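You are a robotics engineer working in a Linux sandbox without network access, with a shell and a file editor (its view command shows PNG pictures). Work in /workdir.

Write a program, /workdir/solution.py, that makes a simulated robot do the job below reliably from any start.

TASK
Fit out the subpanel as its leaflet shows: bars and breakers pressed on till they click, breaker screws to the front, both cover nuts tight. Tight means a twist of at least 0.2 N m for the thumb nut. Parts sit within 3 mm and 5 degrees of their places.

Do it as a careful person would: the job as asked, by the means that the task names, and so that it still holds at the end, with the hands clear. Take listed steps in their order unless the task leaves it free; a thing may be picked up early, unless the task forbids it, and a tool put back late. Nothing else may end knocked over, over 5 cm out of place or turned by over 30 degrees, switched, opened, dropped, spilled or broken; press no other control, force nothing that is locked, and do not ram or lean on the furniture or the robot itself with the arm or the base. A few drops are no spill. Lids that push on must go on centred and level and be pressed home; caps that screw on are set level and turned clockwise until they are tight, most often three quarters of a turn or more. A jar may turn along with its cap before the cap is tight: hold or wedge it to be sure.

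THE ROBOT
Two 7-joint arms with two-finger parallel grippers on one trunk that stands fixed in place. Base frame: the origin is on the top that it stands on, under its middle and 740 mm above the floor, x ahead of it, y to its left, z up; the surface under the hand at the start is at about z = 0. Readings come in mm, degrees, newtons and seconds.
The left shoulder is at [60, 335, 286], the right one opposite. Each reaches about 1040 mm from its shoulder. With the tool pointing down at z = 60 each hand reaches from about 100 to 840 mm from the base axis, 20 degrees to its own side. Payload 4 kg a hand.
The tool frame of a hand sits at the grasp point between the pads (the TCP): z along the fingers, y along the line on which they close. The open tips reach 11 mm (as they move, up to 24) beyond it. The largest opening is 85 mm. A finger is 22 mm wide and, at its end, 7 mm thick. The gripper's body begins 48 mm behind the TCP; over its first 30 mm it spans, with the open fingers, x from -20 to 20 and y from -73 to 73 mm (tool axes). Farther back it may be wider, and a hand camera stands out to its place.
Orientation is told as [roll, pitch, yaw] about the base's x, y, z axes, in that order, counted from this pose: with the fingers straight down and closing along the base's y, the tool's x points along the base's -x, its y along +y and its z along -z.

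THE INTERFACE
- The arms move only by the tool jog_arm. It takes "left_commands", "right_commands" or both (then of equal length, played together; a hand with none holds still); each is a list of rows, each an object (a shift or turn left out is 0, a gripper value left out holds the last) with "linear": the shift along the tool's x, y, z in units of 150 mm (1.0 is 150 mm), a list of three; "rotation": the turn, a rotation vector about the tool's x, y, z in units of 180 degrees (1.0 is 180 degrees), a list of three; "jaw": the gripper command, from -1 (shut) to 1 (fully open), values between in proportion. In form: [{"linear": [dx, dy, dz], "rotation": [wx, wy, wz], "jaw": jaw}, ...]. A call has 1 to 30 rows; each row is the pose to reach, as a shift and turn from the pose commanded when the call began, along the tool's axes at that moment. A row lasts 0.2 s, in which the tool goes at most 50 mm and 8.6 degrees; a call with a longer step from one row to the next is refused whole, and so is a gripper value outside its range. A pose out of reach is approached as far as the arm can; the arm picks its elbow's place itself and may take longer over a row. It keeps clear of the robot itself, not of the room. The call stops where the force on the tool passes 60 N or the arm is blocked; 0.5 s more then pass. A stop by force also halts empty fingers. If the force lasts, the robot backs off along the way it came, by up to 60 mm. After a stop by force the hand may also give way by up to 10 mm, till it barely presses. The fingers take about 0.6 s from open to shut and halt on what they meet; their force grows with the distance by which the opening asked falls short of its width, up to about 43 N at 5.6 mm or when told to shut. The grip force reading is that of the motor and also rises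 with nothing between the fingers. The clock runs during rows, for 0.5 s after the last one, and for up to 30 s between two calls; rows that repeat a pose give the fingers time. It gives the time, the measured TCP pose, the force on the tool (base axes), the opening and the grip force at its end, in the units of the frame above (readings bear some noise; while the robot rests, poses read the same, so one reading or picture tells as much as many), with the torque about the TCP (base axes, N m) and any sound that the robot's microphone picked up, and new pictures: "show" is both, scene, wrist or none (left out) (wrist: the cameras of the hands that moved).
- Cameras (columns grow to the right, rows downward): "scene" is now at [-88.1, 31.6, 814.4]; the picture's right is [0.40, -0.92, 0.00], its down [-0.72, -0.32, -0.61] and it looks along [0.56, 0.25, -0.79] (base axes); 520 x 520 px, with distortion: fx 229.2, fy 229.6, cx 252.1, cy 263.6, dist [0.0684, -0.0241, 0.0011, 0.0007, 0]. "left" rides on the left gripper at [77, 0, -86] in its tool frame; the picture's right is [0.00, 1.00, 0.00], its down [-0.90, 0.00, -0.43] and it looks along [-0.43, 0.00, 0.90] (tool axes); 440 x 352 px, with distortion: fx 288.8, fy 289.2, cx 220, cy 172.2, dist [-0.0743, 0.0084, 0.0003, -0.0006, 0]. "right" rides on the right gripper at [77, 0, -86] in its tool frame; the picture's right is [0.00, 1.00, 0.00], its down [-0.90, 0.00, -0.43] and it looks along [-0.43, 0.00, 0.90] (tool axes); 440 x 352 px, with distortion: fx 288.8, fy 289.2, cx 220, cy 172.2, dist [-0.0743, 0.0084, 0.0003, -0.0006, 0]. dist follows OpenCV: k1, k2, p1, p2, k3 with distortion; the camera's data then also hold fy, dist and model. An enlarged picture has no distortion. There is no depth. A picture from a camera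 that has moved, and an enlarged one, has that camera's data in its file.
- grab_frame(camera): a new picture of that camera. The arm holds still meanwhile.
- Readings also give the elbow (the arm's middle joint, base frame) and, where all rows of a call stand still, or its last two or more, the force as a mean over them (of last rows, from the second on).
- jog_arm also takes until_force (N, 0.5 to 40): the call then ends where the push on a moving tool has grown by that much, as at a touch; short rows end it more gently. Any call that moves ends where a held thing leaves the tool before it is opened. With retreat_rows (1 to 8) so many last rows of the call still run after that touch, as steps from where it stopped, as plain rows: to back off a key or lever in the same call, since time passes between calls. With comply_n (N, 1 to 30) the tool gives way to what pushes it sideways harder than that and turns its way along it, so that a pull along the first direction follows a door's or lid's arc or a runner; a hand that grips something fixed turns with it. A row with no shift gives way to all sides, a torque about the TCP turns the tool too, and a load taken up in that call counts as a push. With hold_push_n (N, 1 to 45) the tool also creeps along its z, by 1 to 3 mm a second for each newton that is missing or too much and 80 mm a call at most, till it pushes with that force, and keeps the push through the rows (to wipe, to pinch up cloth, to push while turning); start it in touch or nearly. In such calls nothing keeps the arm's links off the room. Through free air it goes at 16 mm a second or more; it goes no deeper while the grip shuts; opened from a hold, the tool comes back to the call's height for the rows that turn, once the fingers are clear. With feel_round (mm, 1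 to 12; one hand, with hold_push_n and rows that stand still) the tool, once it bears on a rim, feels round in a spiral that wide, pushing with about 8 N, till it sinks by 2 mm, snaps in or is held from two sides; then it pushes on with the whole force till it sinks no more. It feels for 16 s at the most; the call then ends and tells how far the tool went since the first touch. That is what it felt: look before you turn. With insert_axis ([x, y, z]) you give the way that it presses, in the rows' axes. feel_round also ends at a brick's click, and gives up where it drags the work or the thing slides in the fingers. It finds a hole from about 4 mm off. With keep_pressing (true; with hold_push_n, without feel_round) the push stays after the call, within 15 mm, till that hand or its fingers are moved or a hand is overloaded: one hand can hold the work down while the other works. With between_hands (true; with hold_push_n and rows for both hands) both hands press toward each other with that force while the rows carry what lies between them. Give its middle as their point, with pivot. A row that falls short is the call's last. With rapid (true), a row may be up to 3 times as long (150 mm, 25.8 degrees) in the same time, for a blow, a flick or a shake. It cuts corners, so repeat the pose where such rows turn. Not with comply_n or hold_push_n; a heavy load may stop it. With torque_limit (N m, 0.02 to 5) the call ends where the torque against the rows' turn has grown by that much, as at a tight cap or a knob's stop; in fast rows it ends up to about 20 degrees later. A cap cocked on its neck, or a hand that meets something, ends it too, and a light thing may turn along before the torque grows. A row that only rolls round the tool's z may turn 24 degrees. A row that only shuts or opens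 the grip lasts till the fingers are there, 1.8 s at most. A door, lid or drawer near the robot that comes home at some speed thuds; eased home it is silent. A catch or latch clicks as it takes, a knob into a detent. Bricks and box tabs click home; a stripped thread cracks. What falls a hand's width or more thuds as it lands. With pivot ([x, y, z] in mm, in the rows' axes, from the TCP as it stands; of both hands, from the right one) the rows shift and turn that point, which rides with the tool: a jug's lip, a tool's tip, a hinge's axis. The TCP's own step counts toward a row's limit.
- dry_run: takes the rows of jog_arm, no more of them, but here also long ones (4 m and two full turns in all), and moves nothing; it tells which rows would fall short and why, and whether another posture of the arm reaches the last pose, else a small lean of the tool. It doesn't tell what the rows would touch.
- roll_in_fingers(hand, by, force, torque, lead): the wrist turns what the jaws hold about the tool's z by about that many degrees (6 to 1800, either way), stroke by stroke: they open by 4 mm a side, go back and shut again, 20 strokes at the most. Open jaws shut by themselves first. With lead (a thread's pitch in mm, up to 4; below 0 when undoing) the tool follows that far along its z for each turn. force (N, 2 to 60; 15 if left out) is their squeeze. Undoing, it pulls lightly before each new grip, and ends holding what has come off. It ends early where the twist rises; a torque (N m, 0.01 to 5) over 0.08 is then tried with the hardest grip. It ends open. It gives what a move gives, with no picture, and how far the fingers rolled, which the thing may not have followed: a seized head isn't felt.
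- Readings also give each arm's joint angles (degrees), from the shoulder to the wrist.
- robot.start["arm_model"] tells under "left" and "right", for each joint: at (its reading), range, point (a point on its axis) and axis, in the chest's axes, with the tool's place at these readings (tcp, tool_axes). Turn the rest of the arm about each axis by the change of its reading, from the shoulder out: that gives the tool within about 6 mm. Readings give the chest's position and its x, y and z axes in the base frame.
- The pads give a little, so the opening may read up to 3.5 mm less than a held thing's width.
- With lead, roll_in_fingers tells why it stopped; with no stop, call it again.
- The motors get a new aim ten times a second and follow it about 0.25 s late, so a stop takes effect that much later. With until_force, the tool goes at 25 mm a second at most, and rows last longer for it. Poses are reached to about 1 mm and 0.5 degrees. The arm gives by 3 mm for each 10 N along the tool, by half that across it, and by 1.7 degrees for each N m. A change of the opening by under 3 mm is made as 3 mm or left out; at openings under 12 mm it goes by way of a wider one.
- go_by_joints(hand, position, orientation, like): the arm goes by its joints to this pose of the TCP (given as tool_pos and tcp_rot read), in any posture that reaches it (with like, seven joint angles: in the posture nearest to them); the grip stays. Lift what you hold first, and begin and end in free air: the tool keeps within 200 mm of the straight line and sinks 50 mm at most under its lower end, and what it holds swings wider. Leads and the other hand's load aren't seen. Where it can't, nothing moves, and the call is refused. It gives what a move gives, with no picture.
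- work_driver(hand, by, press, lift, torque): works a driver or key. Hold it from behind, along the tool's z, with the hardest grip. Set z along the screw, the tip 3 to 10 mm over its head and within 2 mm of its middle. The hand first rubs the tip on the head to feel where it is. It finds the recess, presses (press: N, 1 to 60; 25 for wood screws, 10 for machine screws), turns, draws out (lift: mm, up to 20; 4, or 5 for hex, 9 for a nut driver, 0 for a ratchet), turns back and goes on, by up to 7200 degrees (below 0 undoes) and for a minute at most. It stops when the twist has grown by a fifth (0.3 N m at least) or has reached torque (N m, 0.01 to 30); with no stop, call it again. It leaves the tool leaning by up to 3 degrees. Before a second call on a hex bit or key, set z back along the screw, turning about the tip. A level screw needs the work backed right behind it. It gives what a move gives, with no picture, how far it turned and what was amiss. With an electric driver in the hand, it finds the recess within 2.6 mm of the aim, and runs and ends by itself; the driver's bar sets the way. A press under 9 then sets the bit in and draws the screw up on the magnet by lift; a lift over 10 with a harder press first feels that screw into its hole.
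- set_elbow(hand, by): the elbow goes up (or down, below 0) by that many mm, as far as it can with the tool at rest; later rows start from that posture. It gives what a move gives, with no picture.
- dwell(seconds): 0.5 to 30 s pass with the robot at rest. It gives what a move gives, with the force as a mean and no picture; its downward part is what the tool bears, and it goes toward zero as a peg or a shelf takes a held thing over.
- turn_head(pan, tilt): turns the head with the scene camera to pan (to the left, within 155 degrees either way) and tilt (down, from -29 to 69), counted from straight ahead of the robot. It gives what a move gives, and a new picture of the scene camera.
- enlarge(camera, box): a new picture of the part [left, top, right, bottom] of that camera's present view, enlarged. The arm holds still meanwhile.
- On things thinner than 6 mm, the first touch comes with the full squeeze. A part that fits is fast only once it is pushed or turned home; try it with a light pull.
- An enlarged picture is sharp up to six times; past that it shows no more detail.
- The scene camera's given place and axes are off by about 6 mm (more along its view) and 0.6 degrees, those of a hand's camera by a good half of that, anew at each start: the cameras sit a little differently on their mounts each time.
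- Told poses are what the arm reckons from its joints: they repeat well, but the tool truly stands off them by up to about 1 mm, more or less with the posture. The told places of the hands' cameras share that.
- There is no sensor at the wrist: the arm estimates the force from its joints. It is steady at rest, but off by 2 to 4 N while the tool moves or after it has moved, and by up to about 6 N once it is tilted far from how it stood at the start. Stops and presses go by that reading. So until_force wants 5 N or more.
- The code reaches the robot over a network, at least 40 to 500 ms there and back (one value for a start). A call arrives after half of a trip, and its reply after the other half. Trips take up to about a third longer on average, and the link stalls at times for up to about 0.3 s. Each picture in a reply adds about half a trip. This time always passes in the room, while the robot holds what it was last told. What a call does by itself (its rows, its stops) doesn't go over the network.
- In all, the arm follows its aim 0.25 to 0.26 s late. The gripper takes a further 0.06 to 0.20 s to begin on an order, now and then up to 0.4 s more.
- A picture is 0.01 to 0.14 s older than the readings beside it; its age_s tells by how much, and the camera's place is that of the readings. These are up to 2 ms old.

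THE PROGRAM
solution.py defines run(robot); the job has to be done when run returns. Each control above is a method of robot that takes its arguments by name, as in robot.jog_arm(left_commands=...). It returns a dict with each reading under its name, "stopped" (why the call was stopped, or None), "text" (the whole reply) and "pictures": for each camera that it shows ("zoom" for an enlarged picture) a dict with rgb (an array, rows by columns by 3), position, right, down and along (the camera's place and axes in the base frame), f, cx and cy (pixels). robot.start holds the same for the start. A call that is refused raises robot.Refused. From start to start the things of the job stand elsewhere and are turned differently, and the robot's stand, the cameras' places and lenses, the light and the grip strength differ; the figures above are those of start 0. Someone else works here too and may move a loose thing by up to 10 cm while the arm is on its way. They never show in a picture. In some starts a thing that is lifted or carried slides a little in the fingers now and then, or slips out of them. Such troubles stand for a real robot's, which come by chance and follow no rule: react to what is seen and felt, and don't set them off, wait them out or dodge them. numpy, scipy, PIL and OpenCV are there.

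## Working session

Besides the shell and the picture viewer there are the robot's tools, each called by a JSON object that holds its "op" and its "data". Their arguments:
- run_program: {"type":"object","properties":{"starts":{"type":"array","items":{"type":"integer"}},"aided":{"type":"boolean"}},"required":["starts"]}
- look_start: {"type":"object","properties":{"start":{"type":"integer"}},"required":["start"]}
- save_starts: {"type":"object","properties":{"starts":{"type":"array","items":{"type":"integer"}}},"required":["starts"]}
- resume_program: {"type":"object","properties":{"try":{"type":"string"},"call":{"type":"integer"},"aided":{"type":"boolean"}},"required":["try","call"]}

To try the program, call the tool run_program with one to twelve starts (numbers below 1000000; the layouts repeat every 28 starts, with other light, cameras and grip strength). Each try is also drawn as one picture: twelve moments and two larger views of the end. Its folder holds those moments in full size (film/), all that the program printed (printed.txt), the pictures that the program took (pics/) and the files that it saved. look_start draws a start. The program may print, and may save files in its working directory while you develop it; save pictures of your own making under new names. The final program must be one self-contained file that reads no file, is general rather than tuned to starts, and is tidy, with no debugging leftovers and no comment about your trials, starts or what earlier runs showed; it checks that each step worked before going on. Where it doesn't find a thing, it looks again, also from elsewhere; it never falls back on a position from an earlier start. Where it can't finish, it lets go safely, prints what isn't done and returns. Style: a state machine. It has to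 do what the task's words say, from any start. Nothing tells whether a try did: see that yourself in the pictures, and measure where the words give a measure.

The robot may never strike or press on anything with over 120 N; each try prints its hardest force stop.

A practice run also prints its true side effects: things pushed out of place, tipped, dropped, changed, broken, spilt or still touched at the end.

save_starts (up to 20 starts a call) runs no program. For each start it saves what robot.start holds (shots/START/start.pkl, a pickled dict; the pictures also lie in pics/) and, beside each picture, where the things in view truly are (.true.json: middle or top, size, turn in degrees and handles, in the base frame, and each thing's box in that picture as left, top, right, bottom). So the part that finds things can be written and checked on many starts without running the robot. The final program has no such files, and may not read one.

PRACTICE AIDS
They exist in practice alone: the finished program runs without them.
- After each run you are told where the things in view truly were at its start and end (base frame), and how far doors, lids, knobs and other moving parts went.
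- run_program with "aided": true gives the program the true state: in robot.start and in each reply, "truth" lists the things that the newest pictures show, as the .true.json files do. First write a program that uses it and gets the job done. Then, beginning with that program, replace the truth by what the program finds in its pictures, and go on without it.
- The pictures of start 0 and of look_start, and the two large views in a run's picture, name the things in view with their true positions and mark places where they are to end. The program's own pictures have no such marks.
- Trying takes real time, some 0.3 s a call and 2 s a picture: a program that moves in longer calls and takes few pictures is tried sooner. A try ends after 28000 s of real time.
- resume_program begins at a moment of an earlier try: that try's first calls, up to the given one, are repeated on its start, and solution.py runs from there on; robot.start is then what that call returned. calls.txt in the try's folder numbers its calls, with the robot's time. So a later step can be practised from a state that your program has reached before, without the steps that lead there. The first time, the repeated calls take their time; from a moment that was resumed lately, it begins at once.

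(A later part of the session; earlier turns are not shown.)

```bash
cd /workdir; cat dev/p1.py dev/p2.py
```

```text
from collections import Counter, namedtuple
from functools import lru_cache
from itertools import chain, product
from types import SimpleNamespace

import cv2
import numpy as np
from scipy.optimize import least_squares
from scipy.spatial.transform import Rotation


# ---------------------------------------------------------------- poses (4 x 4, mm)

def pose(at=(0, 0, 0), turn=(0, 0, 0)):
    """Pose from a place and a rotation vector in degrees, or a rotation matrix."""
    T = np.eye(4)
    turn = np.asarray(turn, float)
    T[:3, :3] = turn if turn.ndim == 2 else cv2.Rodrigues(np.radians(turn))[0]
    T[:3, 3] = at
    return T


def flat(x, y, yaw, z=0.0):
    return pose((x, y, z), (0, 0, yaw))


def inv(T):
    return pose(-T[:3, :3].T @ T[:3, 3], T[:3, :3].T)


def apply(T, points):
    return np.asarray(points, float) @ T[:3, :3].T + T[:3, 3]


def turn_of(T):
    return np.degrees(Rotation.from_matrix(T[:3, :3]).as_rotvec())


def yaw_of(T):
    return np.degrees(np.arctan2(T[1, 0], T[0, 0]))


def unit(v):
    return v / (np.linalg.norm(v, axis=-1, keepdims=True) + 1e-12)


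def wrap(angle, period=360.0):
    return (angle + period / 2) % period - period / 2


# ---------------------------------------------------------------- shapes

UNKNOWN = (np.nan,) * 3
TABLE = (120, 120, 125)


class Shape:
    """A rigid thing made of coloured blocks and upright cylinders, with points along their edges."""

    def __init__(self):
        self.low, self.high = np.zeros((0, 3)), np.zeros((0, 3))
        self.colour, self.round, self.shading = np.zeros((0, 3)), np.zeros(0, bool), 0.42
        self.points, self.along = np.zeros((0, 3)), np.zeros((0, 3))

    def _solid(self, low, high, colour, is_round):
        self.low, self.high = np.vstack([self.low, low]), np.vstack([self.high, high])
        self.colour, self.round = np.vstack([self.colour, colour]), np.append(self.round, is_round)

    def _edge(self, points, along):
        self.points = np.vstack([self.points, points])
        self.along = np.vstack([self.along, np.broadcast_to(along, points.shape)])

    def block(self, xs, ys, zs, colour, step=2.5, edges='all'):
        """edges: 'all', 'top' or None, for those that are tracked."""
        span = np.array([sorted(xs), sorted(ys), sorted(zs)], float)
        self._solid(span[:, 0], span[:, 1], colour, False)
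        for axis in {'all': (0, 1, 2), 'top': (0, 1), None: ()}[edges]:
            count = int(round((span[axis, 1] - span[axis, 0]) / step))
            a, b = [k for k in range(3) if k != axis]
            for i, j in ((0, 1), (1, 1), (0, 0), (1, 0))[:2 if edges == 'top' else 4]:
                points = np.zeros((count, 3))
                points[:, axis] = np.interp(np.arange(count) + 0.5, (0, max(count, 1)), span[axis])
                points[:, a], points[:, b] = span[a, i], span[b, j]
                self._edge(points, np.eye(3)[axis])

    def label(self, xs, ys, z, colour, step=2.5):
        self.block(xs, ys, (z - 0.02, z), colour, step, 'top')

    def disc(self, x, y, radius, zs, colour, count=16):
        self._solid((x - radius, y - radius, zs[0]), (x + radius, y + radius, zs[1]), colour, True)
        a = np.arange(count) * 2 * np.pi / max(count, 1)
        self._edge(np.c_[x + radius * np.cos(a), y + radius * np.sin(a), 0 * a + zs[1]],
                   np.c_[-np.sin(a), np.cos(a), 0 * a])

    def corners(self, margin=0):
        return np.array(list(product(*zip(self.low.min(0) - margin, self.high.max(0) + margin))))

    def cast(self, origin, rays):
        """Distance, colour and surface normal where rays from one origin first meet the shape."""
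        rays = np.where(np.abs(rays) < 1e-9, 1e-9, rays)
        a, b = (self.low - origin) / rays[:, None], (self.high - origin) / rays[:, None]
        enter, leave = np.minimum(a, b), np.maximum(a, b)
        if self.round.any():
            off = origin[:2] - (self.low + self.high)[self.round, :2] / 2
            radius = (self.high - self.low)[self.round, 0] / 2
            square = (rays[:, :2] ** 2).sum(1)[:, None]
            mid = -(rays[:, :2] @ off.T) / square
            half = mid ** 2 - ((off ** 2).sum(1) - radius ** 2) / square
            half = np.where(half > 0, np.sqrt(np.abs(half)), -1.0)
            enter[:, self.round, :2] = (mid - half)[..., None]
            leave[:, self.round, :2] = (mid + half)[..., None]
        near = enter.max(2)
        near[(near > leave.min(2)) | (near < 0)] = np.inf
        rows, first = np.arange(len(rays)), near.argmin(1)
        normal = -np.eye(3)[enter[rows, first].argmax(1)] * np.sign(rays)
        return near[rows, first], self.colour[first], normal


def cast(things, origin, rays):
    """Distance and expected colour along rays into a scene of (shape, pose) pairs on the table."""
    distance = np.where(rays[:, 2] < -1e-3, -origin[2] / np.minimum(rays[:, 2], -1e-3), 1e4)
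    colour = np.tile(np.array(TABLE, float), (len(rays), 1))
    for shape, T in things:
        start, local = apply(inv(T), origin), rays @ T[:3, :3]
        a, b = ((corner - start) / (local + 1e-12) for corner in (shape.low.min(0), shape.high.max(0)))
        near = np.flatnonzero(np.minimum(a, b).max(1) <= np.maximum(a, b).min(1) + 1e-6)
        if len(near):
            d, c, n = shape.cast(start, local[near])
            hit = d < distance[near]
            distance[near[hit]] = d[hit]
            colour[near[hit]] = c[hit] * (1 - shape.shading * np.clip(1 - n[hit] @ T[2, :3], 0, 1))[:, None]
    return distance, colour


# ---------------------------------------------------------------- pictures

class View:
    """A picture without distortion, and the pose of the camera that took it."""

    def __init__(self, picture, mount, hand):
        self.hand = hand
        self.focal, self.centre = picture['f'], np.array([picture['cx'], picture['cy']]) - 0.5
        rgb = picture['rgb']
        if picture.get('dist') is not None:
            K = np.array([[self.focal, 0, self.centre[0]], [0, picture['fy'], self.centre[1]], [0, 0, 1]])
            square = K.copy()
            square[1, 1] = self.focal
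            rgb = cv2.undistort(rgb, K, np.asarray(picture['dist'], float), None, square)
        self.rgb = rgb.astype(np.float32)
        self.size = np.array(rgb.shape[1::-1])
        u, _, vt = np.linalg.svd(np.array([picture['right'], picture['down'], picture['along']]).T)
        self.told = pose(picture['position'], u @ vt)
        self.set_mount(mount)
        self.grey = np.median(self.rgb[:rgb.shape[0] * 2 // 3:4, ::4].reshape(-1, 3), 0)

    def set_mount(self, mount):
        self.pose = self.told @ mount
        self.origin = self.pose[:3, 3]

    def project(self, points):
        local = (np.asarray(points, float) - self.origin) @ self.pose[:3, :3]
        return self.centre + self.focal * local[..., :2] / np.maximum(local[..., 2:], 1e-3)

    def rays(self, pixels):
        xy = (np.asarray(pixels, float) - self.centre) / self.focal
        return unit(np.concatenate([xy, np.ones_like(xy[..., :1])], -1) @ self.pose[:3, :3].T)

    def on_level(self, pixels, z):
        rays = self.rays(pixels)
        return self.origin + rays * (z - self.origin[2]) / rays[..., 2:]

    def shows(self, pixels, margin=2):
        return ((pixels > margin) & (pixels < self.size - 1 - margin)).all(-1)

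    def sample(self, pixels):
        grid = pixels.reshape(len(pixels), -1, 2).astype(np.float32)
        colours = cv2.remap(self.rgb, grid, None, cv2.INTER_LINEAR, borderMode=cv2.BORDER_REPLICATE)
        return colours.reshape(pixels.shape[:-1] + (3,))

    def laid_flat(self, grid, cell):
        """The picture's features at a grid of points, blank where the hand hides them."""
        pixels = self.project(grid)
        blur = 0.4 * cell * self.focal / max(self.origin[2] - grid[0, 0, 2], 50)
        image = features(cv2.GaussianBlur(self.rgb, (0, 0), blur), self.grey)
        for shape, T in self.hand:
            for low, high in zip(shape.low, shape.high):
                outline = self.project(apply(T, list(product(*zip(low, high))))).clip(-3000, 3000)
                cv2.fillConvexPoly(image, cv2.convexHull(outline.astype(np.int32)), (0, 0, 0))
        return cv2.remap(image, pixels.astype(np.float32), None, cv2.INTER_LINEAR)


class Edges:
    """The edge points of a shape that a view should show, each with the step in colour expected across it."""

    def __init__(self, view, shape, T, others):
        points = apply(T, shape.points)
        pixels = view.project(points)
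        index = np.flatnonzero(view.shows(pixels, 4))
        points, pixels = points[index], pixels[index]
        along = view.project(points + 0.1 * shape.along[index] @ T[:3, :3].T) - pixels
        across = unit(along)[:, ::-1] * (1, -1)
        distance = np.linalg.norm(points - view.origin, axis=1)
        scale = view.focal / np.maximum((points - view.origin) @ view.pose[:3, 2], 1.0)
        aside = across * np.maximum(0.6 * scale, 1.2)[:, None]
        d, c = cast([(shape, T)] + others, view.origin, view.rays(np.vstack([pixels, pixels - aside, pixels + aside])))
        d, (_, before, after) = d[:len(index)], c.reshape(3, -1, 3)
        step = np.nan_to_num(after - before)
        keep = (d > distance - 0.5) & (np.linalg.norm(step, axis=1) > 14)
        keep &= np.linalg.norm(along, axis=1) > 0.025 * scale
        self.view, self.index = view, index[keep]
        self.points = shape.points[self.index]
        self.across, self.scale, self.step = across[keep], scale[keep], unit(step[keep])

    def find(self, T, reach):
        """Looks for each edge within reach (mm) of where the pose puts it."""
        pixels = self.view.project(apply(T, self.points))
        half = int(np.clip(reach * np.median(self.scale), 2, 40)) + 2
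        offsets = np.arange(-half, half + 1)
        line = pixels[:, None] + offsets[:, None] * self.across[:, None]
        along = (self.across[:, ::-1] * (1, -1) * np.clip(0.3 * self.scale, 0.5, 1.5)[:, None])[:, None]
        profile = sum(self.view.sample(line + k * along) for k in (-2, -1, 0, 1, 2)) / 5
        profile = (profile * self.step[:, None]).sum(2)
        slope = cv2.GaussianBlur(np.gradient(profile, axis=1), (5, 1), 0.9)
        peak = (slope[:, 1:-1] >= slope[:, :-2]) & (slope[:, 1:-1] > slope[:, 2:]) & self.view.shows(line[:, 1:-1], 1)
        near = np.exp(-0.5 * (offsets[1:-1] / half) ** 2 * 2.5)
        rows, best = np.arange(len(pixels)), (np.sqrt(np.abs(slope[:, 1:-1])) * (slope[:, 1:-1] > 0) * peak * near).argmax(1) + 1
        a, b, c = slope[rows, best - 1], slope[rows, best], slope[rows, best + 1]
        shift = offsets[best] + np.clip(0.5 * (a - c) / np.minimum(a - 2 * b + c, -1e-6), -1, 1)
        self.found = pixels + shift[:, None] * self.across
        self.weight = np.clip((b - 1.5) / 8, 0, 1) * peak[rows, best - 1]

    def misses(self, T, points=None):
        """How far (mm) each edge was found from where the pose puts it."""
        pixels = self.view.project(apply(T, self.points if points is None else points))
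        return ((pixels - self.found) * self.across).sum(1) / self.scale


# ---------------------------------------------------------------- the kit
# Frames of the box and of the parts in it: x toward slot 1, y to the front, z up from the foot.

BLACK, WHITE, BRASS, RAIL = (70, 70, 76), (225, 225, 228), (205, 175, 90), (90, 92, 92)
CAPS = {'main': (95, 97, 97), 'red': (205, 70, 72), 'yellow': (215, 200, 75), 'white': (200, 200, 200),
        'blue': (65, 120, 205), 'blank': (165, 172, 188)}
SLOTS = ['main', 'main', 'red', 'red', 'yellow', 'yellow', 'white', 'blue', 'white',
         'yellow', 'blue', 'blue', 'yellow', 'blank']
PITCH = 19.05
RIM = 56.0


def slot_x(index):
    return (6.5 - index) * PITCH


def box_shape():
    s, wall = Shape(), (170, 182, 195)
    s.block((-165, 165), (-90, 90), (0, 4.4), (140, 150, 162), edges=None)
    s.block((-165, 165), (-90, -87.4), (0, RIM), wall, 6)
    s.block((-165, 165), (87.4, 90), (0, 28), wall, 6, 'top')
    for xs in ((-165, -123.2), (-96.8, -13.2), (13.2, 96.8), (123.2, 165)):
        s.block(xs, (87.4, 90), (28, RIM), wall, 3)
    for side in (-1, 1):
        s.block((side * 165, side * 162.4), (-90, 90), (0, RIM), wall, 6)
        s.disc(side * 147, 45, 4.5, (0, RIM), (190, 198, 210), 0)
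        s.disc(side * 147, 45, 2.0, (0, 69.4), (235, 238, 245), 10)
        s.label((side * 36.9, side * 93.1), (45.9, 60.1), 4.45, WHITE, 3)
        for x in (23, 107):
            s.disc(side * x, 53, 7.0, (0, 22), (105, 107, 108), 16)
            s.disc(side * x, 53, 1.75, (0, 31), (125, 127, 128), 0)
    s.block((-137.9, 137.9), (-64.4, 20.5), (0, 14.4), RAIL, edges=None)
    s.block((-137.9, 137.9), (16.25, 20.5), (0, 21.7), RAIL, edges=None)
    s.block((-137.9, 137.9), (-64.4, -60.25), (0, 21.7), RAIL, edges=None)
    s.label((-133.6, 133.6), (-30.15, 0.15), 14.5, WHITE, 4)
    s.label((-134.2, 134.2), (-54.1, -32), 14.5, (215, 145, 100), 4)
    for index, name in enumerate(SLOTS):
        x = slot_x(index)
        if name != 'white':
            s.label((x - 8.45, x + 8.45), (-15.7, -1.2), 14.55, (62, 64, 72) if name == 'main' else CAPS[name], 4)
        s.block((x - 0.85, x + 0.85), (-51.7, -34.3), (14.5, 24), (215, 145, 100), edges=None)
    return s


def breaker_shape(name, poles):
    s, extra = Shape(), PITCH / 2 * (poles - 1)
    s.block((-9.1 - extra, 9.1 + extra), (-37.45, 37.45), (0, 40.1), BLACK)
    s.block((-9.1 - extra, 9.1 + extra), (-21.95, 21.95), (40.1, 58), CAPS[name], 2)
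    s.label((-7.85 - extra, 7.85 + extra), (6.4, 19.6), 58.05, WHITE, 2)
    for x in set() if name == 'blank' else {-extra, extra}:
        s.label((x - 5, x + 5), (-19.05, 1), 58.05, BLACK, 2)
        s.block((x - 3.7, x + 3.7), (-8.8, -2.2), (58, 66.6), BLACK, 2)
        s.disc(x, 30.1, 4.1, (40.1, 40.6), BRASS, 12)
    if poles == 2:
        s.block((-extra, extra), (-8, -3), (62, 66), BLACK, edges=None)
    return s


def grommet_shape():
    s, rubber = Shape(), (80, 80, 88)
    s.block((-12.5, 12.5), (-2.05, 2.05), (0, 27), rubber, 1.3)
    for side in (-1, 1):
        s.block((-15.95, 15.95), (side * 2.05, side * 6.45), (0, 27), rubber, 1.3)
    return s


def bar_shape(base, metal):
    s = Shape()
    s.block((-55.1, 55.1), (-7.6, 7.6), (0, 13.1), base, 2)
    s.block((-47.9, 47.9), (-4.4, 4.4), (13.1, 22.1), metal, 2)
    for k in range(8):
        s.disc((k - 3.5) * 12, 0, 3.3, (22.1, 22.5), (195, 198, 208), 10)
    return s


def nut_shape():
    s = Shape()
    s.shading = 0.04
    s.disc(0, 0, 12.4, (0, 0.3), BRASS, 40)
    s.disc(0, 0, 12.0, (0, 16), BRASS, 40)
    s.disc(0, 0, 3.0, (0, 16.05), (40, 30, 15), 20)
    return s


def cover_shape():
    s, paint = Shape(), (170, 180, 192)
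    s.block((-166, 166), (1.8, 91), (0, 2.3), paint, 4, 'top')
    s.block((-166, 166), (-91, -45.8), (0, 2.3), paint, 4, 'top')
    for side in (-1, 1):
        s.block((side * 166, side * 135.4), (-45.8, 1.8), (0, 2.3), paint, 4, 'top')
        s.disc(side * 147, 45, 3.9, (0, 2.35), (90, 90, 95), 12)
    s.label((-132.6, 132.6), (-84.1, -51.7), 2.35, WHITE, 4)
    s.label((30.2, 113.9), (42.4, 68.2), 2.35, (220, 180, 50), 3)
    s.disc(0, 28, 7, (0, 14), RAIL, 0)
    s.disc(0, 28, 10.75, (14, 23.5), RAIL, 24)
    return s


SHAPES = {
    'box': box_shape(), 'grommet': grommet_shape(), 'nut': nut_shape(), 'cover': cover_shape(),
    'neutral bar': bar_shape((215, 217, 218), (185, 190, 205)), 'ground bar': bar_shape((65, 150, 95), BRASS),
    **{name: breaker_shape(name, 2 if name in ('main', 'red') else 1) for name in CAPS}}
PERIOD = {'grommet': 180, 'neutral bar': 180, 'ground bar': 180, 'nut': 1}
FAMILY = {kind: 'breaker' if kind in CAPS else kind.split()[-1] for kind in SHAPES}
SIBLINGS = [('yellow', 'white', 'blue', 'blank'), ('main', 'red'), ('neutral bar', 'ground bar')]


def leaflet():
    """The parts in the leaflet's order, each with its seat in the box."""
    steps = [('grommet', flat(x, 88.7, 0, 28)) for x in (110, 0, -110)]
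    steps += [('neutral bar', flat(65, 53, 0, 22)), ('ground bar', flat(-65, 53, 0, 22))]
    steps += [(SLOTS[int(index)], flat(slot_x(index), -22, 0, 14.4)) for index in (0.5, 2.5, *range(4, 14))]
    return steps + [('cover', flat(0, 0, 0, RIM))] + [('nut', flat(x, 45, 0, RIM + 2.3)) for x in (147, -147)]


def resting_poses(kind, fallen):
    """The ways a part can lie on the table: upright, and on its sides if it may have fallen."""
    sides = {'breaker': [(0, 90, 0), (0, -90, 0), (90, 0, 0), (-90, 0, 0)], 'grommet': [(90, 0, 0), (0, 90, 0)],
             'bar': [(90, 0, 0)], 'nut': [(90, 0, 0)], 'cover': []}[FAMILY[kind]]
    turns = [pose(turn=turn) for turn in [(0, 0, 0)] + sides * fallen]
    spans = [apply(turn, SHAPES[kind].corners()) for turn in turns]
    return [pose((*-span.mean(0)[:2], -span[:, 2].min())) @ turn for turn, span in zip(turns, spans)]


class Part:
    """A loose part, where it was last seen, and the grasps on it that have failed."""

    def __init__(self, kind, T):
        self.kind, self.shape, self.pose, self.failed = kind, SHAPES[kind], T, []

    @property
    def middle(self):
        return apply(self.pose, self.shape.corners().mean(0))
```

```bash
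cd /workdir; cat dev/p3.py dev/p4.py
```

```text
# ---------------------------------------------------------------- finding and measuring

ON_TABLE = (20, 20, 0.6, 0.3, 0.3, 20)
FREE = (10, 10, 10, 4, 4, 4)
TABLE_LOW, TABLE_HIGH = (110, 50), (1090, 490)  # the left arm's part of the table
TABLE_X = np.arange(TABLE_LOW[0], TABLE_HIGH[0] + 40, 2.0)


def fit(shape, T, views, others, slack, reaches=(4, 2.5, 1.5, 0.8, 0.6), frame=None):
    """Moves a pose till the shape's edges lie on those in the views.

    slack tells how far it may plausibly shift (mm) and turn (degrees) along the axes of frame.
    Returns the pose and the share of the expected edges that were found there.
    """
    frame = pose(T[:3, 3]) if frame is None else frame
    inner, stiffness, x = inv(frame) @ T, 1 / np.square(np.asarray(slack, float)), np.zeros(6)

    def moved(x):
        return frame @ pose(x[:3], x[3:]) @ inner

    edges, built = [], None
    for reach in reaches:
        if built is None or np.abs(x - built).max() > 1.0:
            edges, built = [Edges(view, shape, moved(x), others + view.hand) for view in views], x
            edges = [e for e in edges if len(e.points) > 3]
            if sum(len(e.points) for e in edges) < 12:
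                return T, 0.0
        for e in edges:
            e.find(moved(x), reach)
        miss, *nudged = (np.concatenate([e.misses(moved(x + d)) for e in edges])
                         for d in np.vstack([np.zeros(6), 0.01 * np.eye(6)]))
        slope, step = (np.array(nudged) - miss).T / 0.01, np.zeros(6)
        pixel = np.concatenate([1 / e.scale for e in edges])
        found = np.concatenate([e.weight for e in edges])
        for width in (1.0, 0.6, 0.4, 0.3, 0.3):
            width = np.maximum(reach * width, 0.5 * pixel)
            weight = found / (1 + ((miss + slope @ step) / width) ** 2) ** 2 / np.maximum(0.4, pixel) ** 2
            normal = slope.T @ (slope * weight[:, None]) + np.diag(stiffness)
            step = -np.linalg.solve(normal, slope.T @ (weight * miss) + stiffness * x)
        x = x + step
    return moved(x), float(np.mean((found > 0) & (np.abs(miss + slope @ step) < np.maximum(0.45, 0.8 * pixel))))


def features(rgb, grey):
    """Lightness and two colour differences, on a log scale, against the table's grey."""
    r, g, b = np.moveaxis(np.log((rgb + 12.0) / (np.asarray(grey) + 12.0)), -1, 0)
    return np.stack([(r + g + b) / 3, 0.7 * (r - b), 0.9 * (g - (r + b) / 2)], -1).astype(np.float32)


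def likeness(seen, wanted):
    """Correlation of two lists of features, blind to overall brightness."""
    seen, wanted = (f - (f[:, 0].mean(), 0, 0) for f in (seen, wanted))
    return float((seen * wanted).sum() / np.sqrt(((seen ** 2).sum() + 0.003 * len(seen)) * (wanted ** 2).sum() + 1e-9))


def appearance(view, shape, T, others):
    """How well the picture's colours match the shape at a pose, and the share of it that is in sight."""
    corners = view.project(apply(T, shape.corners()))
    low, high = corners.min(0), corners.max(0)
    pad = 0.08 * (high - low).min() + 2
    gap = np.sqrt((high - low + 2 * pad).prod() / 2500)
    pixels = np.stack(np.meshgrid(*(np.arange(a - pad, b + pad, gap) for a, b in zip(low, high))), -1)
    rays = view.rays(pixels.reshape(-1, 2))
    alone, _, _ = shape.cast(apply(inv(T), view.origin), rays @ T[:3, :3])
    distance, colour = cast([(shape, T)] + others + view.hand, view.origin, rays)
    own = np.isfinite(alone).reshape(pixels.shape[:2])
    width = 2 * int(max(1, round(pad / gap))) + 1
    near = cv2.dilate(own.astype(np.uint8), np.ones((width, width), np.uint8)).ravel() > 0
    clear = view.shows(pixels).ravel() & np.isfinite(colour[:, 0]) & ~(np.isfinite(alone) & (distance < alone - 0.5))
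    if (own.ravel() & clear).sum() < 30:
        return 0.0, 0.0
    seen = features(view.sample(pixels).reshape(-1, 3), view.grey)
    return likeness(seen[near & clear], features(colour[near & clear], TABLE)), float(clear[own.ravel()].mean())


class Pattern:
    """What a kind of thing, resting in one way, looks like in a picture laid flat at the level of its top."""

    def __init__(self, kind, rest=np.eye(4)):
        self.kind, self.shape, self.rest = kind, SHAPES[kind], rest
        corners = apply(rest, self.shape.corners())
        self.height, self.radius = corners[:, 2].max(), np.linalg.norm(corners[:, :2], axis=1).max()
        self.cell = float(np.clip(self.radius / 28, 1.5, 4.0))
        self.level = self.height
        heights = self.draw(np.array([0, 0, 1e4]), 0, self.radius)[1]
        self.level = float(np.median(heights[heights > 0.1]))
        self.yaws = np.arange(0, PERIOD.get(kind, 360), np.clip(400 / self.radius, 3, 15))
        self.tops = {}

    def draw(self, eye, yaw, radius):
        line = np.arange(-int(radius / self.cell) - 2, int(radius / self.cell) + 3) * self.cell
        x, y = np.meshgrid(line, line)
        rays = unit(np.c_[x.ravel(), y.ravel(), np.full(x.size, self.level)] - eye)
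        distance, colour = cast([(self.shape, flat(0, 0, yaw) @ self.rest)], eye, rays)
        return colour.reshape(x.shape + (3,)), (eye[2] + distance * rays[:, 2]).reshape(x.shape)

    def template(self, yaw, eye=None):
        """Features and mask: of the top alone, or of all that an eye (placed against the thing) sees."""
        if eye is None and yaw in self.tops:
            return self.tops[yaw]
        lean = 0 if eye is None else self.level * np.hypot(*eye[:2]) / eye[2]
        colour, heights = self.draw(np.array([0, 0, 1e4]) if eye is None else eye, yaw, self.radius + lean)
        own = heights > (max(0.1, self.level - 11) if eye is None else 0.1)
        mask = cv2.dilate(own.astype(np.uint8), np.ones((5, 5), np.uint8)).astype(np.float32)
        wanted = features(cv2.GaussianBlur(colour, (3, 3), 0.6), TABLE)
        wanted[..., 0] -= wanted[..., 0][mask > 0].mean()
        wanted *= mask[..., None]
        result = wanted / np.sqrt((wanted ** 2).sum() + 1e-9), mask
        if eye is None:
            self.tops[yaw] = result
        return result

    def scores(self, view, low, high, yaws, eye=None):
        """The best correlation and its yaw for each place between two corners."""
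        templates = [self.template(yaw, eye) for yaw in yaws]
        half = len(templates[0][1]) // 2
        x, y = np.meshgrid(*(a + self.cell * np.arange(-half, int((b - a) / self.cell) + half + 1)
                             for a, b in zip(low, high)))
        seen = view.laid_flat(np.dstack([x, y, np.full(x.shape, self.level)]), self.cell)
        light, power = np.ascontiguousarray(seen[..., 0]), (seen ** 2).sum(2)
        stack = []
        for wanted, mask in templates:
            count = mask.sum()
            spread = (cv2.matchTemplate(power, mask, cv2.TM_CCORR)
                      - cv2.matchTemplate(light, mask, cv2.TM_CCORR) ** 2 / count)
            stack.append(cv2.matchTemplate(seen, wanted, cv2.TM_CCORR) / np.sqrt(np.abs(spread) + 0.006 * count))
        inner = (slice(half, -half),) * 2
        return np.dstack([x, y])[inner], np.max(stack, 0), np.asarray(yaws)[np.argmax(stack, 0)]

    def search(self, view, low, high, most, allowed=None):
        """Likely poses in a part of the table, the best first."""
        footprint = view.on_level(np.array([(0, 0), (1, 0), (0, 1), (1, 1)]) * view.size, self.level)[:, :2]
        if (view.rays(np.array([(0, 0), (1, 0), (0, 1), (1, 1)]) * view.size)[:, 2] < -0.1).all():
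            low, high = np.maximum(low, footprint.min(0)), np.minimum(high, footprint.max(0))
        if (np.subtract(high, low) < 2).any():
            return []
        places, score, yaws = self.scores(view, low, high, self.yaws)
        if allowed is not None:
            score = score * allowed(places)
        found = []
        while len(found) < most and score.max() > 0.4:
            best = np.unravel_index(score.argmax(), score.shape)
            place, yaw = places[best], yaws[best]
            score[np.linalg.norm(places - place, axis=2) < max(15, 0.5 * self.radius)] = 0
            turns = self.yaws if self.radius < 25 else yaw + np.array([-5, 0, 5, 175, 180, 185]) * 1.0
            near, close, turned = self.scores(view, place - 9, place + 9, turns, view.origin - (*place, 0))
            best = np.unravel_index(close.argmax(), close.shape)
            found.append((close[best], flat(*near[best], turned[best]) @ self.rest))
        return [T for score, T in sorted(found, key=lambda f: -f[0]) if score > 0.45]


def calibrate(views, box):
    """The camera's true seat on the hand and the box's pose, from views of the box from several sides."""
    seen = []
    for view in views:
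        T, support = fit(SHAPES['box'], box, [view], [], FREE, (9, 6, 4, 2.5, 1.5, 1, 0.7))
        if support > 0.45:
            seen.append((view.told, inv(view.pose) @ T))
    if len(seen) < 3:
        return None
    marks = np.array([(x, y, z) for x in (-100, 100) for y in (-100, 100) for z in (0, 200)], float)

    def misses(x):
        mount, T = pose(x[:3], x[3:6]), box @ pose(x[6:9], x[9:])
        gaps = [(apply(told @ mount @ local, marks) - apply(T, marks)).ravel() / 0.8 for told, local in seen]
        return np.concatenate(gaps + [x[:3] / 4, x[3:6] / 0.5, [T[2, 3] / 0.7], T[2, :2] / 0.003])

    x = least_squares(misses, np.zeros(12), loss='soft_l1').x
    return pose(x[:3], x[3:6]), box @ pose(x[6:9], x[9:])


# ---------------------------------------------------------------- the arm

FINGERS_DOWN = np.diag([1.0, -1.0, -1.0])
SHOULDER = np.array([60.0, 335.0, 286.0])
FULL_OPENING = 85.0


def stance(spin, lean=(0, 0)):
    """Tool orientation: spun about the vertical from fingers down and camera ahead, then leant (degrees about x, y)."""
    return (pose(turn=(*lean, 0)) @ flat(0, 0, spin))[:3, :3] @ FINGERS_DOWN


def spin_and_lean(T):
    z = T[:3, 2]
    lean = unit(np.array([z[1], -z[0]])) * np.degrees(np.arccos(np.clip(-z[2], -1, 1)))
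    return yaw_of(pose(turn=(*lean, 0))[:3, :3].T @ T[:3, :3] @ FINGERS_DOWN), lean


def bearing(T):
    return np.degrees(np.arctan2(T[1, 3] - SHOULDER[1], T[0, 3] - SHOULDER[0]))


def raised(T, by):
    return pose((0, 0, by)) @ T


def tip_of(opening):
    """How far the finger tips reach beyond the TCP."""
    return 24.3 - 0.94 * (57.15 - np.sqrt(57.15 ** 2 - (opening / 2 - 4.9) ** 2))


def finger_shape(opening):
    """What the fingers hide from the hand's camera."""
    s, tip, half = Shape(), tip_of(opening), opening / 2
    for side in (-1, 1):
        s.block((-12.5, 12.5), (side * (half - 1.5), side * (half + 9)), (tip - 40, tip + 1.5), UNKNOWN, edges=None)
        s.block((-10, 10), (side * half, side * (half + 15)), (tip - 40, tip - 5), UNKNOWN, edges=None)
        s.block((-20, 20), (side * (half - 1.5), side * (half + 35)), (tip - 75, tip - 35), UNKNOWN, edges=None)
    return s


class Arm:
    """The left arm with its gripper and camera."""

    def __init__(self, robot):
        self.robot, self.sounds = robot, []
        self.note(robot.dwell(seconds=0.5))
        self.aim = self.tool
        self.lens = robot.grab_frame(camera='left')['pictures']['left']
        self.mount = np.eye(4)
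        self.seat = inv(self.tool) @ View(self.lens, self.mount, []).told

    @staticmethod
    def told_pose(reply, hand):
        turn = Rotation.from_euler('xyz', reply[hand + '_tcp_rot'], degrees=True).as_matrix()
        return pose(reply[hand + '_tool_pos'], turn @ np.diag([-1.0, 1.0, -1.0]))

    def note(self, reply):
        self.reply, self.tool = reply, self.told_pose(reply, 'left')
        self.opening, self.force = reply['left_width'], np.array(reply['left_force'], float)

    def call(self, name, **arguments):
        reply = getattr(self.robot, name)(**arguments)
        self.note(reply)
        if reply['stopped']:
            self.aim = self.tool
        return reply['stopped']

    def jog(self, poses, opening=None, **options):
        """Plays poses as rows; returns why it was stopped, or None."""
        for first in range(0, len(poses), 30):
            rows, back = [], inv(self.aim)
            for T in poses[first:first + 30]:
                rows.append({'linear': list((back @ T)[:3, 3] / 150), 'rotation': list(turn_of(back @ T) / 180)})
                if opening is not None:
                    rows[-1]['jaw'] = float(np.clip(opening / 42.5 - 1, -1, 1))
            self.aim = T
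            stopped = self.call('jog_arm', left_commands=rows, **options)
            if stopped:
                return stopped
        return None

    def line(self, start, end, step):
        """Poses along a straight line; the tool spins the way that the wrist allows."""
        (spin0, lean0), (spin1, lean1) = spin_and_lean(start), spin_and_lean(end)
        spin0, spin1 = (bearing(T) + wrap(spin - bearing(T)) for T, spin in ((start, spin0), (end, spin1)))
        turn = np.hypot(spin1 - spin0, np.linalg.norm(lean1 - lean0))
        count = int(max(np.linalg.norm(end[:3, 3] - start[:3, 3]) / step, turn / 7.5)) + 1
        return [pose(start[:3, 3] + k * (end - start)[:3, 3], stance(spin0 + k * (spin1 - spin0), lean0 + k * (lean1 - lean0)))
                for k in np.arange(1, count + 1) / count]

    def go(self, *targets, step=40, opening=None, **options):
        poses = []
        for start, end in zip((self.aim,) + targets, targets):
            poses += self.line(start, end, step) + [end]
        return self.jog(poses, opening, **options)

    def shift(self, by, step=40, **options):
        return self.go(pose(by) @ self.aim, step=step, **options)

    def trim(self, target, point=(0, 0, 0), within=0.3):
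        """Nudges the arm till the measured tool, at one of its points, is where the target has it."""
        for _ in range(6):
            miss = apply(target, point) - apply(self.tool, point)
            turn = turn_of(target @ inv(self.tool))
            if np.linalg.norm(miss[:2]) < within and abs(miss[2]) < 1.0 and np.abs(turn).max() < 0.45:
                break
            pivot = apply(self.aim, point)
            turn = turn * (np.abs(turn) > 0.3)
            self.jog([pose(pivot + 0.8 * miss, 0.8 * turn) @ pose(-pivot) @ self.aim] * 2)

    def grip(self, opening):
        self.jog([self.aim] * 2, opening)

    def fingers(self):
        return [(finger_shape(self.opening), self.tool)]

    def look(self, points=None):
        """A picture from the hand, enlarged round some points if they are given."""
        if points is None:
            picture = self.robot.grab_frame(camera='left')['pictures']['left']
        else:
            local = apply(inv(self.tool @ self.seat @ self.mount), points)
            xy = local[:, :2] / np.maximum(local[:, 2:], 20)
            xy = xy * (1 + self.lens['dist'][0] * np.minimum((xy ** 2).sum(1, keepdims=True), 1))
            pixels, size = xy * self.lens['f'] + (self.lens['cx'], self.lens['cy']), np.array(self.lens['rgb'].shape[1::-1])
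            low, high = pixels.min(0).clip(0, size), pixels.max(0).clip(0, size)
            span = (size * np.clip(((high - low) / size).max(), 0.18, 1.0)).astype(int)
            corner = ((low + high - span) / 2).clip(0, size - span).astype(int)
            picture = self.robot.enlarge(camera='left', box=[int(v) for v in (*corner, *(corner + span))])['pictures']['zoom']
        return View(picture, self.mount, self.fingers())

    def camera_at(self, place, turn):
        """The tool's pose that puts the camera at a place."""
        return pose(np.asarray(place, float) - turn @ self.seat[:3, 3], turn)

    def park_right_arm(self):
        """Lifts the other hand and takes it out of the way."""
        for to in (None, (380, -330)):
            T = self.told_pose(self.reply, 'right')
            way = T[:3, :3].T @ (np.array([*(to or T[:2, 3]), 420]) - T[:3, 3])
            count = int(np.linalg.norm(way) / 40) + 1
            self.call('jog_arm', right_commands=[{'linear': list(way * (k + 1) / count / 150)} for k in range(count)])

    def unwind(self):
        """Rolls the wrist to the middle of its range."""
        angle = -self.reply['left_joint angles'][6]
        count = int(abs(angle) / 8) + 1
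        self.jog([self.aim @ flat(0, 0, angle * (k + 1) / count) for k in range(count)])
```

```bash
cd /workdir; cat dev/p5.py
```

```text
# ---------------------------------------------------------------- planning

FAR = 10.0            # gaps are told up to this size
TIGHT = 2.2           # least gap that a grasp may leave to other things
LEAFLET_SLOPE = 0.33  # how far a standing leaflet leans back for each mm of height

# lean: most that the hand may lean when it fits the part; aside: most that it may hold it off its middle;
# entry: height over the seat where the guides begin; rest: height where it comes to rest without turning
Fitting = namedtuple('Fitting', 'lean aside entry rest clicks')
FITTING = {'grommet': Fitting(31, 6, 28, 0, False), 'bar': Fitting(21, 12, 9, 0, True),
           'breaker': Fitting(31, 5, 9.6, 0, True), 'cover': Fitting(51, 3, 16.4, 0, False),
           'nut': Fitting(4, 2, 11.1, 6, False)}
Move = namedtuple('Move', 'purpose part grasp width opening goal')


def grip_sites(kind):
    """Where pads can close on a part: direction, width, the faces' half length, bottom and top, and a handicap."""
    if kind == 'grommet':
        return [(0, 12.9, 15.9, 0, 27, 0), (90, 31.9, 6.4, 0, 27, 1)]
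    if kind == 'nut':
        return [(turn, 25.6, 1, 0, 16, 0) for turn in range(0, 180, 30)]
    if kind == 'cover':
        return [(0, 21.5, 1, 9.5, 23.5, 0), (-30, 21.5, 1, 9.5, 23.5, 0.9), (30, 21.5, 1, 9.5, 23.5, 0.9)]
    if FAMILY[kind] == 'bar':
        return [(0, 15.2, 55, 0, 13.1, 0), (0, 8.8, 48, 13.1, 22.1, 2)]
    half = SHAPES[kind].high[0, 0]
    corner, across = np.degrees(np.arctan2(half, 21.95)), 2 * np.hypot(half, 21.95)
    return [(0, 43.9, half, 41, 58, 0), (90, 2 * half, 30, 28, 58, 2),
            (corner, across, 1, 41, 58, 3), (-corner, across, 1, 41, 58, 3)]


@lru_cache(None)
def grasps(kind):
    """All grasps on a kind of part, the best first: the tool's pose in the part's frame, and what tells them apart."""
    rows, origin = [], pose((0, 28 if kind == 'cover' else 0, 0))
    for turn, width, half, bottom, top, handicap in grip_sites(kind):
        face = np.stack(np.meshgrid(np.linspace(-half, half, int(half) + 2), np.linspace(bottom, top, 14)), -1).reshape(-1, 2)
        offsets = np.arange(-5, 6) * 9.0 if half > 20 else np.arange(-12, 12.1, 2)
        rises = (2.5, 11) if top - bottom > 25 else (2.5,)
        for tilt, offset, rise in product(range(-70, 71, 5), offsets, rises):
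            s, c = np.sin(np.radians(tilt)), np.cos(np.radians(tilt))
            tip = np.array([offset + 9 * s, bottom + rise + 11 * abs(s)])
            touch = face[(np.abs((face - tip) @ (c, s)) < 10) & ((face - tip) @ (s, -c) < -0.5)]
            spread = np.sqrt(touch.var(0).sum()) if len(touch) > 3 else 0
            if spread < 2.3 or (half < 2 and abs(offset) > 6):
                continue
            aside = abs(touch[:, 0].mean()) + (half < 2) * abs(offset)
            cost = handicap + 0.03 * abs(tilt) + 0.05 * max(-tilt, 0) + 0.15 * aside - 0.7 * min(spread, 6) - 0.02 * rise
            for flip in (0, 180):
                tool = origin @ flat(0, 0, turn + flip) @ pose((tip[0], 0, tip[1]), stance(0, (0, -tilt)))
                direct = handicap < 1 and aside <= FITTING[FAMILY[kind]].aside
                rows += [(cost + (play < 7), tool @ pose((0, 0, -tip_of(width))), width, play, direct) for play in (7, 4)]
    cost, tool, width, play, direct = (np.array(column) for column in zip(*sorted(rows, key=lambda row: row[0])))
    return SimpleNamespace(cost=cost, tool=tool, width=width, play=play, direct=direct)


@lru_cache(None)
def hand_points(width, opening):
    """Points over the gripper, its camera and the wrist, in the tool's frame, with the tips as far out as at a width."""
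    tip, half, points = tip_of(width), opening / 2, []
    depths = [0, 5, 5.6, 36, 40, 46, 54, tip + 68, tip + 95]
    for depth in [0, 2.5, 5.6, *np.arange(9, 55, 4), *np.arange(60, tip + 95, 7)]:
        wide = np.interp(depth, depths, [11, 11, 11, 11.5, 12.5, 14, 15.5, 20, 20])
        outer = np.interp(depth, depths, [*half + np.array([7.5, 7.5, 13, 14.5, 18, 30, 35]), max(68, half + 31), 62])
        back = wide - 3.5 * (5 < depth < 38)
        inner = half * (depth < tip + 48)
        ring = [(x, outer) for x in (-back, -back / 2, 0, back / 2, back)] + [(0, inner)]
        ring += [(x, y) for x in (-wide, wide) for y in np.arange(inner, outer - 2 * (back < wide), 7.4)]
        points += [(x, side * y, tip - depth) for x, y in ring for side in (-1, 1)]
    for z in np.arange(-85, -330, -14):
        radius = 41 if z > -135 else 49
        points += [(radius * np.cos(a), radius * np.sin(a), z) for a in np.arange(20) * np.pi / 10]
    for xs, y, zs in (((-56, -38), 18, (-77, -119)), ((58, 99), 24, (-78, -119)), ((40, 79), 46, (-138, -165))):
        points += product(np.linspace(*xs, 3), np.linspace(-y, y, 5), np.linspace(*zs, 5))
    return np.array(points, np.float32)


def outline(shape):
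    """Points along the edges of a shape's solids."""
    return shape.points[::2].astype(np.float32)


def placed(poses, points):
    poses = np.asarray(poses, np.float32).reshape(-1, 4, 4)
    return points @ poses[:, :3, :3].transpose(0, 2, 1) + poses[:, None, :3, 3]


def gaps(clouds, things):
    """The least distance from each cloud of points to each thing."""
    owner, _ = low_enough = np.nonzero(clouds[..., 2] < 100)
    points, result = clouds[low_enough], np.full((len(clouds), len(things)), FAR)
    for k, (shape, T) in enumerate(things):
        bounds = apply(T, shape.corners(FAR)).astype(np.float32)
        near = np.flatnonzero((points[:, 0] > bounds[:, 0].min()) & (points[:, 0] < bounds[:, 0].max()))
        near = near[((points[near] > bounds.min(0)) & (points[near] < bounds.max(0))).all(1)]
        local, distance = apply(inv(T), points[near]), np.full(len(near), FAR)
        for low, high in zip(shape.low, shape.high):
            if (high - low).min() > 0.6:
                distance = np.minimum(distance, np.linalg.norm(local - local.clip(low, high), axis=1))
        np.minimum.at(result[:, k], owner[near], distance)
    return result


def strain(poses):
    """How hard tool poses are on the arm: 0 is easy, infinite is out of reach."""
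    wrist = poses[..., :3, 3] - 309.5 * poses[..., :3, 2] - SHOULDER
    distance = np.linalg.norm(wrist, axis=-1)
    x, z = poses[..., :3, 0], poses[..., :3, 2]
    level = x[..., :2] + z[..., :2] * (x[..., 2] / np.maximum(1 - z[..., 2], 0.1))[..., None]
    way = poses[..., :2, 3] - SHOULDER[:2]
    spin = np.abs(wrap(np.degrees(np.arctan2(level[..., 1], level[..., 0]) - np.arctan2(way[..., 1], way[..., 0]))))
    cost = np.maximum(distance - 700, 0) / 10 + np.maximum(285 - distance, 0) / 10 + spin / 120
    return np.where((distance > 262) & (distance < 723) & (spin < 145) & (z[..., 2] < -0.3), cost, np.inf)


def hull_shape():
    """The box as things outside it have to mind it: solid, with its studs and the lugs that hold it down."""
    s = Shape()
    s.block((-165, 165), (-90, 90), (0, RIM), UNKNOWN, edges=None)
    s.block((-184, 184), (-75, 75), (0, 5), UNKNOWN, edges=None)
    for x in (-147, 147):
        s.disc(x, 45, 4, (0, 70), UNKNOWN, 0)
    return s


class World:
    """What is known to stand on the table, and the plans that follow from it."""

    HULL = hull_shape()

    def __init__(self, box):
        self.box, self.loose, self.fitted, self.avoid = box, [], [], []
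        self.leaflet_foot = np.full(len(TABLE_X), -1e3)

    def things(self, but=None):
        """All that a picture can show."""
        return [(SHAPES['box'], self.box)] + self.fitted + [(p.shape, p.pose) for p in self.loose if p is not but]

    def in_box(self, points, margin=0):
        return (np.abs(apply(inv(self.box), points)[..., :2]) < (165 + margin, 90 + margin)).all(-1)

    def room(self, clouds, others, inside=False):
        """The gap from each cloud to all that is fixed, and to each of some loose parts."""
        fixed = [(SHAPES['box'] if inside else self.HULL, self.box)] + self.fitted
        table = gaps(clouds, fixed + [(p.shape, p.pose) for p in others])
        foot = self.leaflet_foot[((clouds[..., 0] - TABLE_X[0]) / 2).astype(int).clip(0, len(TABLE_X) - 1)]
        leaflet = (clouds[..., 1] - foot + LEAFLET_SLOPE * clouds[..., 2]).min(1) - 3
        least = np.minimum(table[:, :len(fixed)].min(1), leaflet)
        return np.where(clouds[..., 2].min(1) > 1.2, least, 0), table[:, len(fixed):]

    def hand_room(self, tools, widths, openings, others, inside=False):
        fixed, loose = np.zeros(len(tools)), np.zeros((len(tools), len(others)))
        for width, opening in set(zip(widths, openings)):
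            chosen = np.flatnonzero((widths == width) & (openings == opening))
            for rows in np.array_split(chosen, len(chosen) // 300 + 1):
                fixed[rows], loose[rows] = self.room(placed(tools[rows], hand_points(width, opening)), others, inside)
        return fixed, loose

    def outward(self, point):
        """The level direction that leads away from the box's nearest wall."""
        local = apply(inv(self.box), point)[:2]
        axis = np.argmax(np.abs(local) - (165, 90))
        return self.box[:3, axis] * np.sign(local[axis])

    def escape(self, part):
        """The sideways shift that a part needs before it can rise past the box and all that juts out from it."""
        if self.in_box(part.middle, 3):
            return np.zeros(3)
        sweep = placed([raised(part.pose, z) for z in range(10, 60, 8)], outline(part.shape))
        gap = gaps(sweep.reshape(1, -1, 3), [(self.HULL, self.box)] + self.fitted).min()
        return self.outward(part.middle) * (7 if gap < 0.5 else max(3 - gap, 0))

    def seated(self, kind, seat, grasp):
        """Of the poses in which a part sits right, the one that asks least spin of the hand."""
        goal, period = self.box @ seat, PERIOD.get(kind, 360)
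        spin = spin_and_lean(goal @ grasp)[0]
        return goal @ flat(0, 0, wrap(spin, period) - spin)

    def can_fit(self, kind, seat, tools, widths, least=1.3):
        """Which grasps let the hand take a part right into its seat and open there."""
        ends = np.array([self.seated(kind, seat, tool) @ tool for tool in tools])
        upright = -ends[:, 2, 2] > np.cos(np.radians(FITTING[FAMILY[kind]].lean + 6 * (least < 1)))
        able = upright & np.isfinite(strain(ends) + strain(raised(ends, 70)))
        for play in (0, 4.5):
            able[able] = self.hand_room(ends[able], widths[able], widths[able] + 2 * play, [], True)[0] >= least
        return able

    def direct_grasps(self, kind, seat):
        table = grasps(kind)
        able = table.direct & (-table.tool[:, 2, 2] > np.cos(np.radians(FITTING[FAMILY[kind]].lean)))
        able[able] = self.can_fit(kind, seat, table.tool[able], table.width[able])
        return able

    def pick_options(self, part, allowed=None):
        """Grasps that the arm can reach and the fixed things leave free: index, cost, gap to each other loose part."""
        table, others = grasps(part.kind), [p for p in self.loose if p is not part]
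        tools = part.pose @ table.tool
        cost = table.cost + np.maximum(strain(tools), strain(raised(tools, 90 - tools[:, 2, 3].min().clip(20, 50))))
        for failed in part.failed:
            cost += 3 * (np.abs(table.tool - failed)[:, :3, :3].max((1, 2)) < 0.2)
        able = np.isfinite(cost) & (np.abs(tools[:, 2, 1]) < 0.45) & (True if allowed is None else allowed)
        index = np.flatnonzero(able)[np.argsort(cost[able])][:1500]
        width, opening = table.width[index], table.width[index] + 2 * table.play[index]
        inside, escape = self.in_box(part.middle, 3), self.escape(part)
        fixed, loose = self.hand_room(tools[index], width, opening, others, inside)
        if escape.any():
            loose = np.minimum(loose, self.hand_room(pose(escape) @ tools[index], width, width, others)[1])
        free = fixed >= TIGHT
        cost = cost[index] + 12 / np.minimum(fixed, loose.min(1, initial=FAR)).clip(TIGHT, FAR)
        order = np.flatnonzero(free)[np.argsort(cost[free])]
        return index[order], cost[order], loose[order], others

    def move(self, purpose, part, index, goal):
        table = grasps(part.kind)
        return Move(purpose, part, table.tool[index], table.width[index], table.width[index] + 2 * table.play[index], goal)

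    def free_places(self, part):
        """Upright poses beside the box where a part has room and a plain grasp on it is free, with a cost for each."""
        others, table = [p for p in self.loose if p is not part], grasps(part.kind)
        spots = [(x, y) for x in range(-200, 271, 18) for y in range(-135, 217, 18) if abs(x) > 180 or abs(y) > 105]
        places = np.array([self.box @ flat(x, y, yaw) for x, y in spots for yaw in (0, -45, 45, -90, 90)])
        for spot in self.avoid:
            places = places[np.linalg.norm(places[:, :2, 3] - spot[:2], axis=1) > 45]
        plain = np.flatnonzero(table.direct & (table.play == 7) & (table.tool[:, 0, 0] > 0.99))[0]
        tools = places @ table.tool[plain]
        cost = np.maximum(strain(tools), strain(raised(tools, 60)))
        places, cost = places[np.isfinite(cost)], cost[np.isfinite(cost)]
        for points in (outline(part.shape) + (0, 0, 2), apply(table.tool[plain], hand_points(table.width[plain], table.width[plain] + 14))):
            fixed, loose = self.room(placed(places, points.astype(np.float32)), others)
            gap = np.minimum(fixed, loose.min(1, initial=FAR))
            places, cost = places[gap > 5], cost[gap > 5] + 20 / gap[gap > 5]
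        return places, cost + np.abs(wrap(np.degrees(np.arctan2(places[:, 1, 0], places[:, 0, 0])) - yaw_of(self.box))) / 60

    def put_down(self, part, grasp, width, places, cost):
        """The best of some places to set down a part that is held so, or None."""
        tools, others = places @ grasp, [p for p in self.loose if p is not part]
        cost = cost + np.maximum(strain(tools), strain(raised(tools, 80)))
        index = np.flatnonzero(np.isfinite(cost))
        widths = np.full(len(index), width)
        fixed, loose = self.hand_room(tools[index], widths, widths + 12, others)
        gap = np.minimum(fixed, loose.min(1, initial=FAR))
        index, gap = index[gap > 3], gap[gap > 3]
        return places[index[np.argmin(cost[index] + 20 / gap)]] if len(index) else None

    def restage(self, part, away_from=None):
        """A move that stands a part where it can be grasped well, or out of another part's way."""
        index, _, loose, _ = self.pick_options(part)
        index, table, tried = index[loose.min(1, initial=FAR) >= TIGHT], grasps(part.kind), []
        if not len(index):
            return None
        places, cost = self.free_places(part)
        if away_from is None:
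            cost = cost + np.linalg.norm(places[:, :3, 3] - part.middle, axis=1) / 250
        else:
            cost = cost - np.linalg.norm(places[:, :3, 3] - away_from.middle, axis=1).clip(0, 330) / 40
        for k in index:
            if len(tried) < 12 and all(np.abs(table.tool[k] - tool)[:3, :3].max() > 0.15 for tool in tried):
                tried.append(table.tool[k])
                goal = self.put_down(part, table.tool[k], table.width[k], places, cost)
                if goal is not None:
                    return self.move('set down', part, k, goal)
        return None

    def drag_options(self, part):
        """Ways to draw a low part away from the box with shut fingers: tool poses, shift, gap to each other loose part."""
        others, way = [p for p in self.loose if p is not part], self.outward(part.middle)
        gap = gaps(placed(part.pose, outline(part.shape) + (0, 0, 8)), [(self.HULL, self.box)]).min()
        middle = np.abs(apply(inv(self.box), part.middle)[:2]) - (165, 90)
        shift = way * max(54 - middle.max(), 12 - gap, 8)
        top = apply(part.pose, part.shape.corners())[:, 2].max()
        along = np.cross((0, 0, 1), way)
        spots = [part.middle + along * u + way * v for u in (0, -10, 10, -20, 20, -30, 30) for v in (0, 3, 6)]
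        tools = np.array([pose((x, y, top + tip_of(0)), stance(spin)) for x, y, _ in spots
                          for spin in np.degrees(np.arctan2(way[1], way[0])) + np.array([0, 180])])
        tools = tools[np.isfinite(strain(tools) + strain(raised(tools, 70)))]
        steps = [pose(shift * k) for k in np.linspace(0, 1, 5)]
        hands = np.concatenate([placed(step @ tools, hand_points(0, 0)) for step in steps], 1)
        fixed, loose = self.room(hands, others)
        body = np.concatenate([placed(step @ part.pose, outline(part.shape)) for step in steps[1:]], 1)
        loose = np.minimum(loose, gaps(body, [(p.shape, p.pose) for p in others]))
        return tools[fixed >= TIGHT], shift, loose[fixed >= TIGHT], others

    def make_way(self, part, wanted, depth=3):
        """A move that helps a part that can't be grasped: one that takes a neighbour off, or draws it from the wall."""
        _, cost, loose, others = self.pick_options(part)
        if not len(cost) and FAMILY[part.kind] in ('bar', 'grommet', 'nut') and not self.in_box(part.middle):
            tools, shift, loose, others = self.drag_options(part)
            cost, free = np.arange(len(tools)) / 20, loose.min(1, initial=FAR) >= TIGHT
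            if free.any():
                return Move('drag', part, inv(part.pose) @ tools[free][0], 0, 0, pose(shift) @ part.pose)
        blocked = loose < TIGHT
        for pattern in list(dict.fromkeys(map(tuple, blocked[np.argsort(cost + 10 * blocked.sum(1))])))[:4]:
            for blocker in (p for p, in_way in zip(others, pattern) if in_way and p.kind != 'cover' and p is not wanted):
                move = self.restage(blocker, wanted) or (depth > 1 and self.make_way(blocker, wanted, depth - 1))
                if move:
                    return move
        return None

    def plan(self, kind, seat):
        """The next move toward fitting a part of some kind, or None."""
        parts = sorted((p for p in self.loose if p.kind == kind), key=lambda p: np.linalg.norm(p.middle - SHOULDER))
        direct, table = self.direct_grasps(kind, seat), grasps(kind)
        for part in parts:
            index, _, loose, _ = self.pick_options(part, direct)
            for k in index[loose.min(1, initial=FAR) >= TIGHT][:1]:
                return self.move('fit', part, k, self.seated(kind, seat, table.tool[k]))
        moves = chain((self.restage(p) for p in parts if kind != 'cover'), (self.make_way(p, p) for p in parts))
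        return next(filter(None, moves), None)
```

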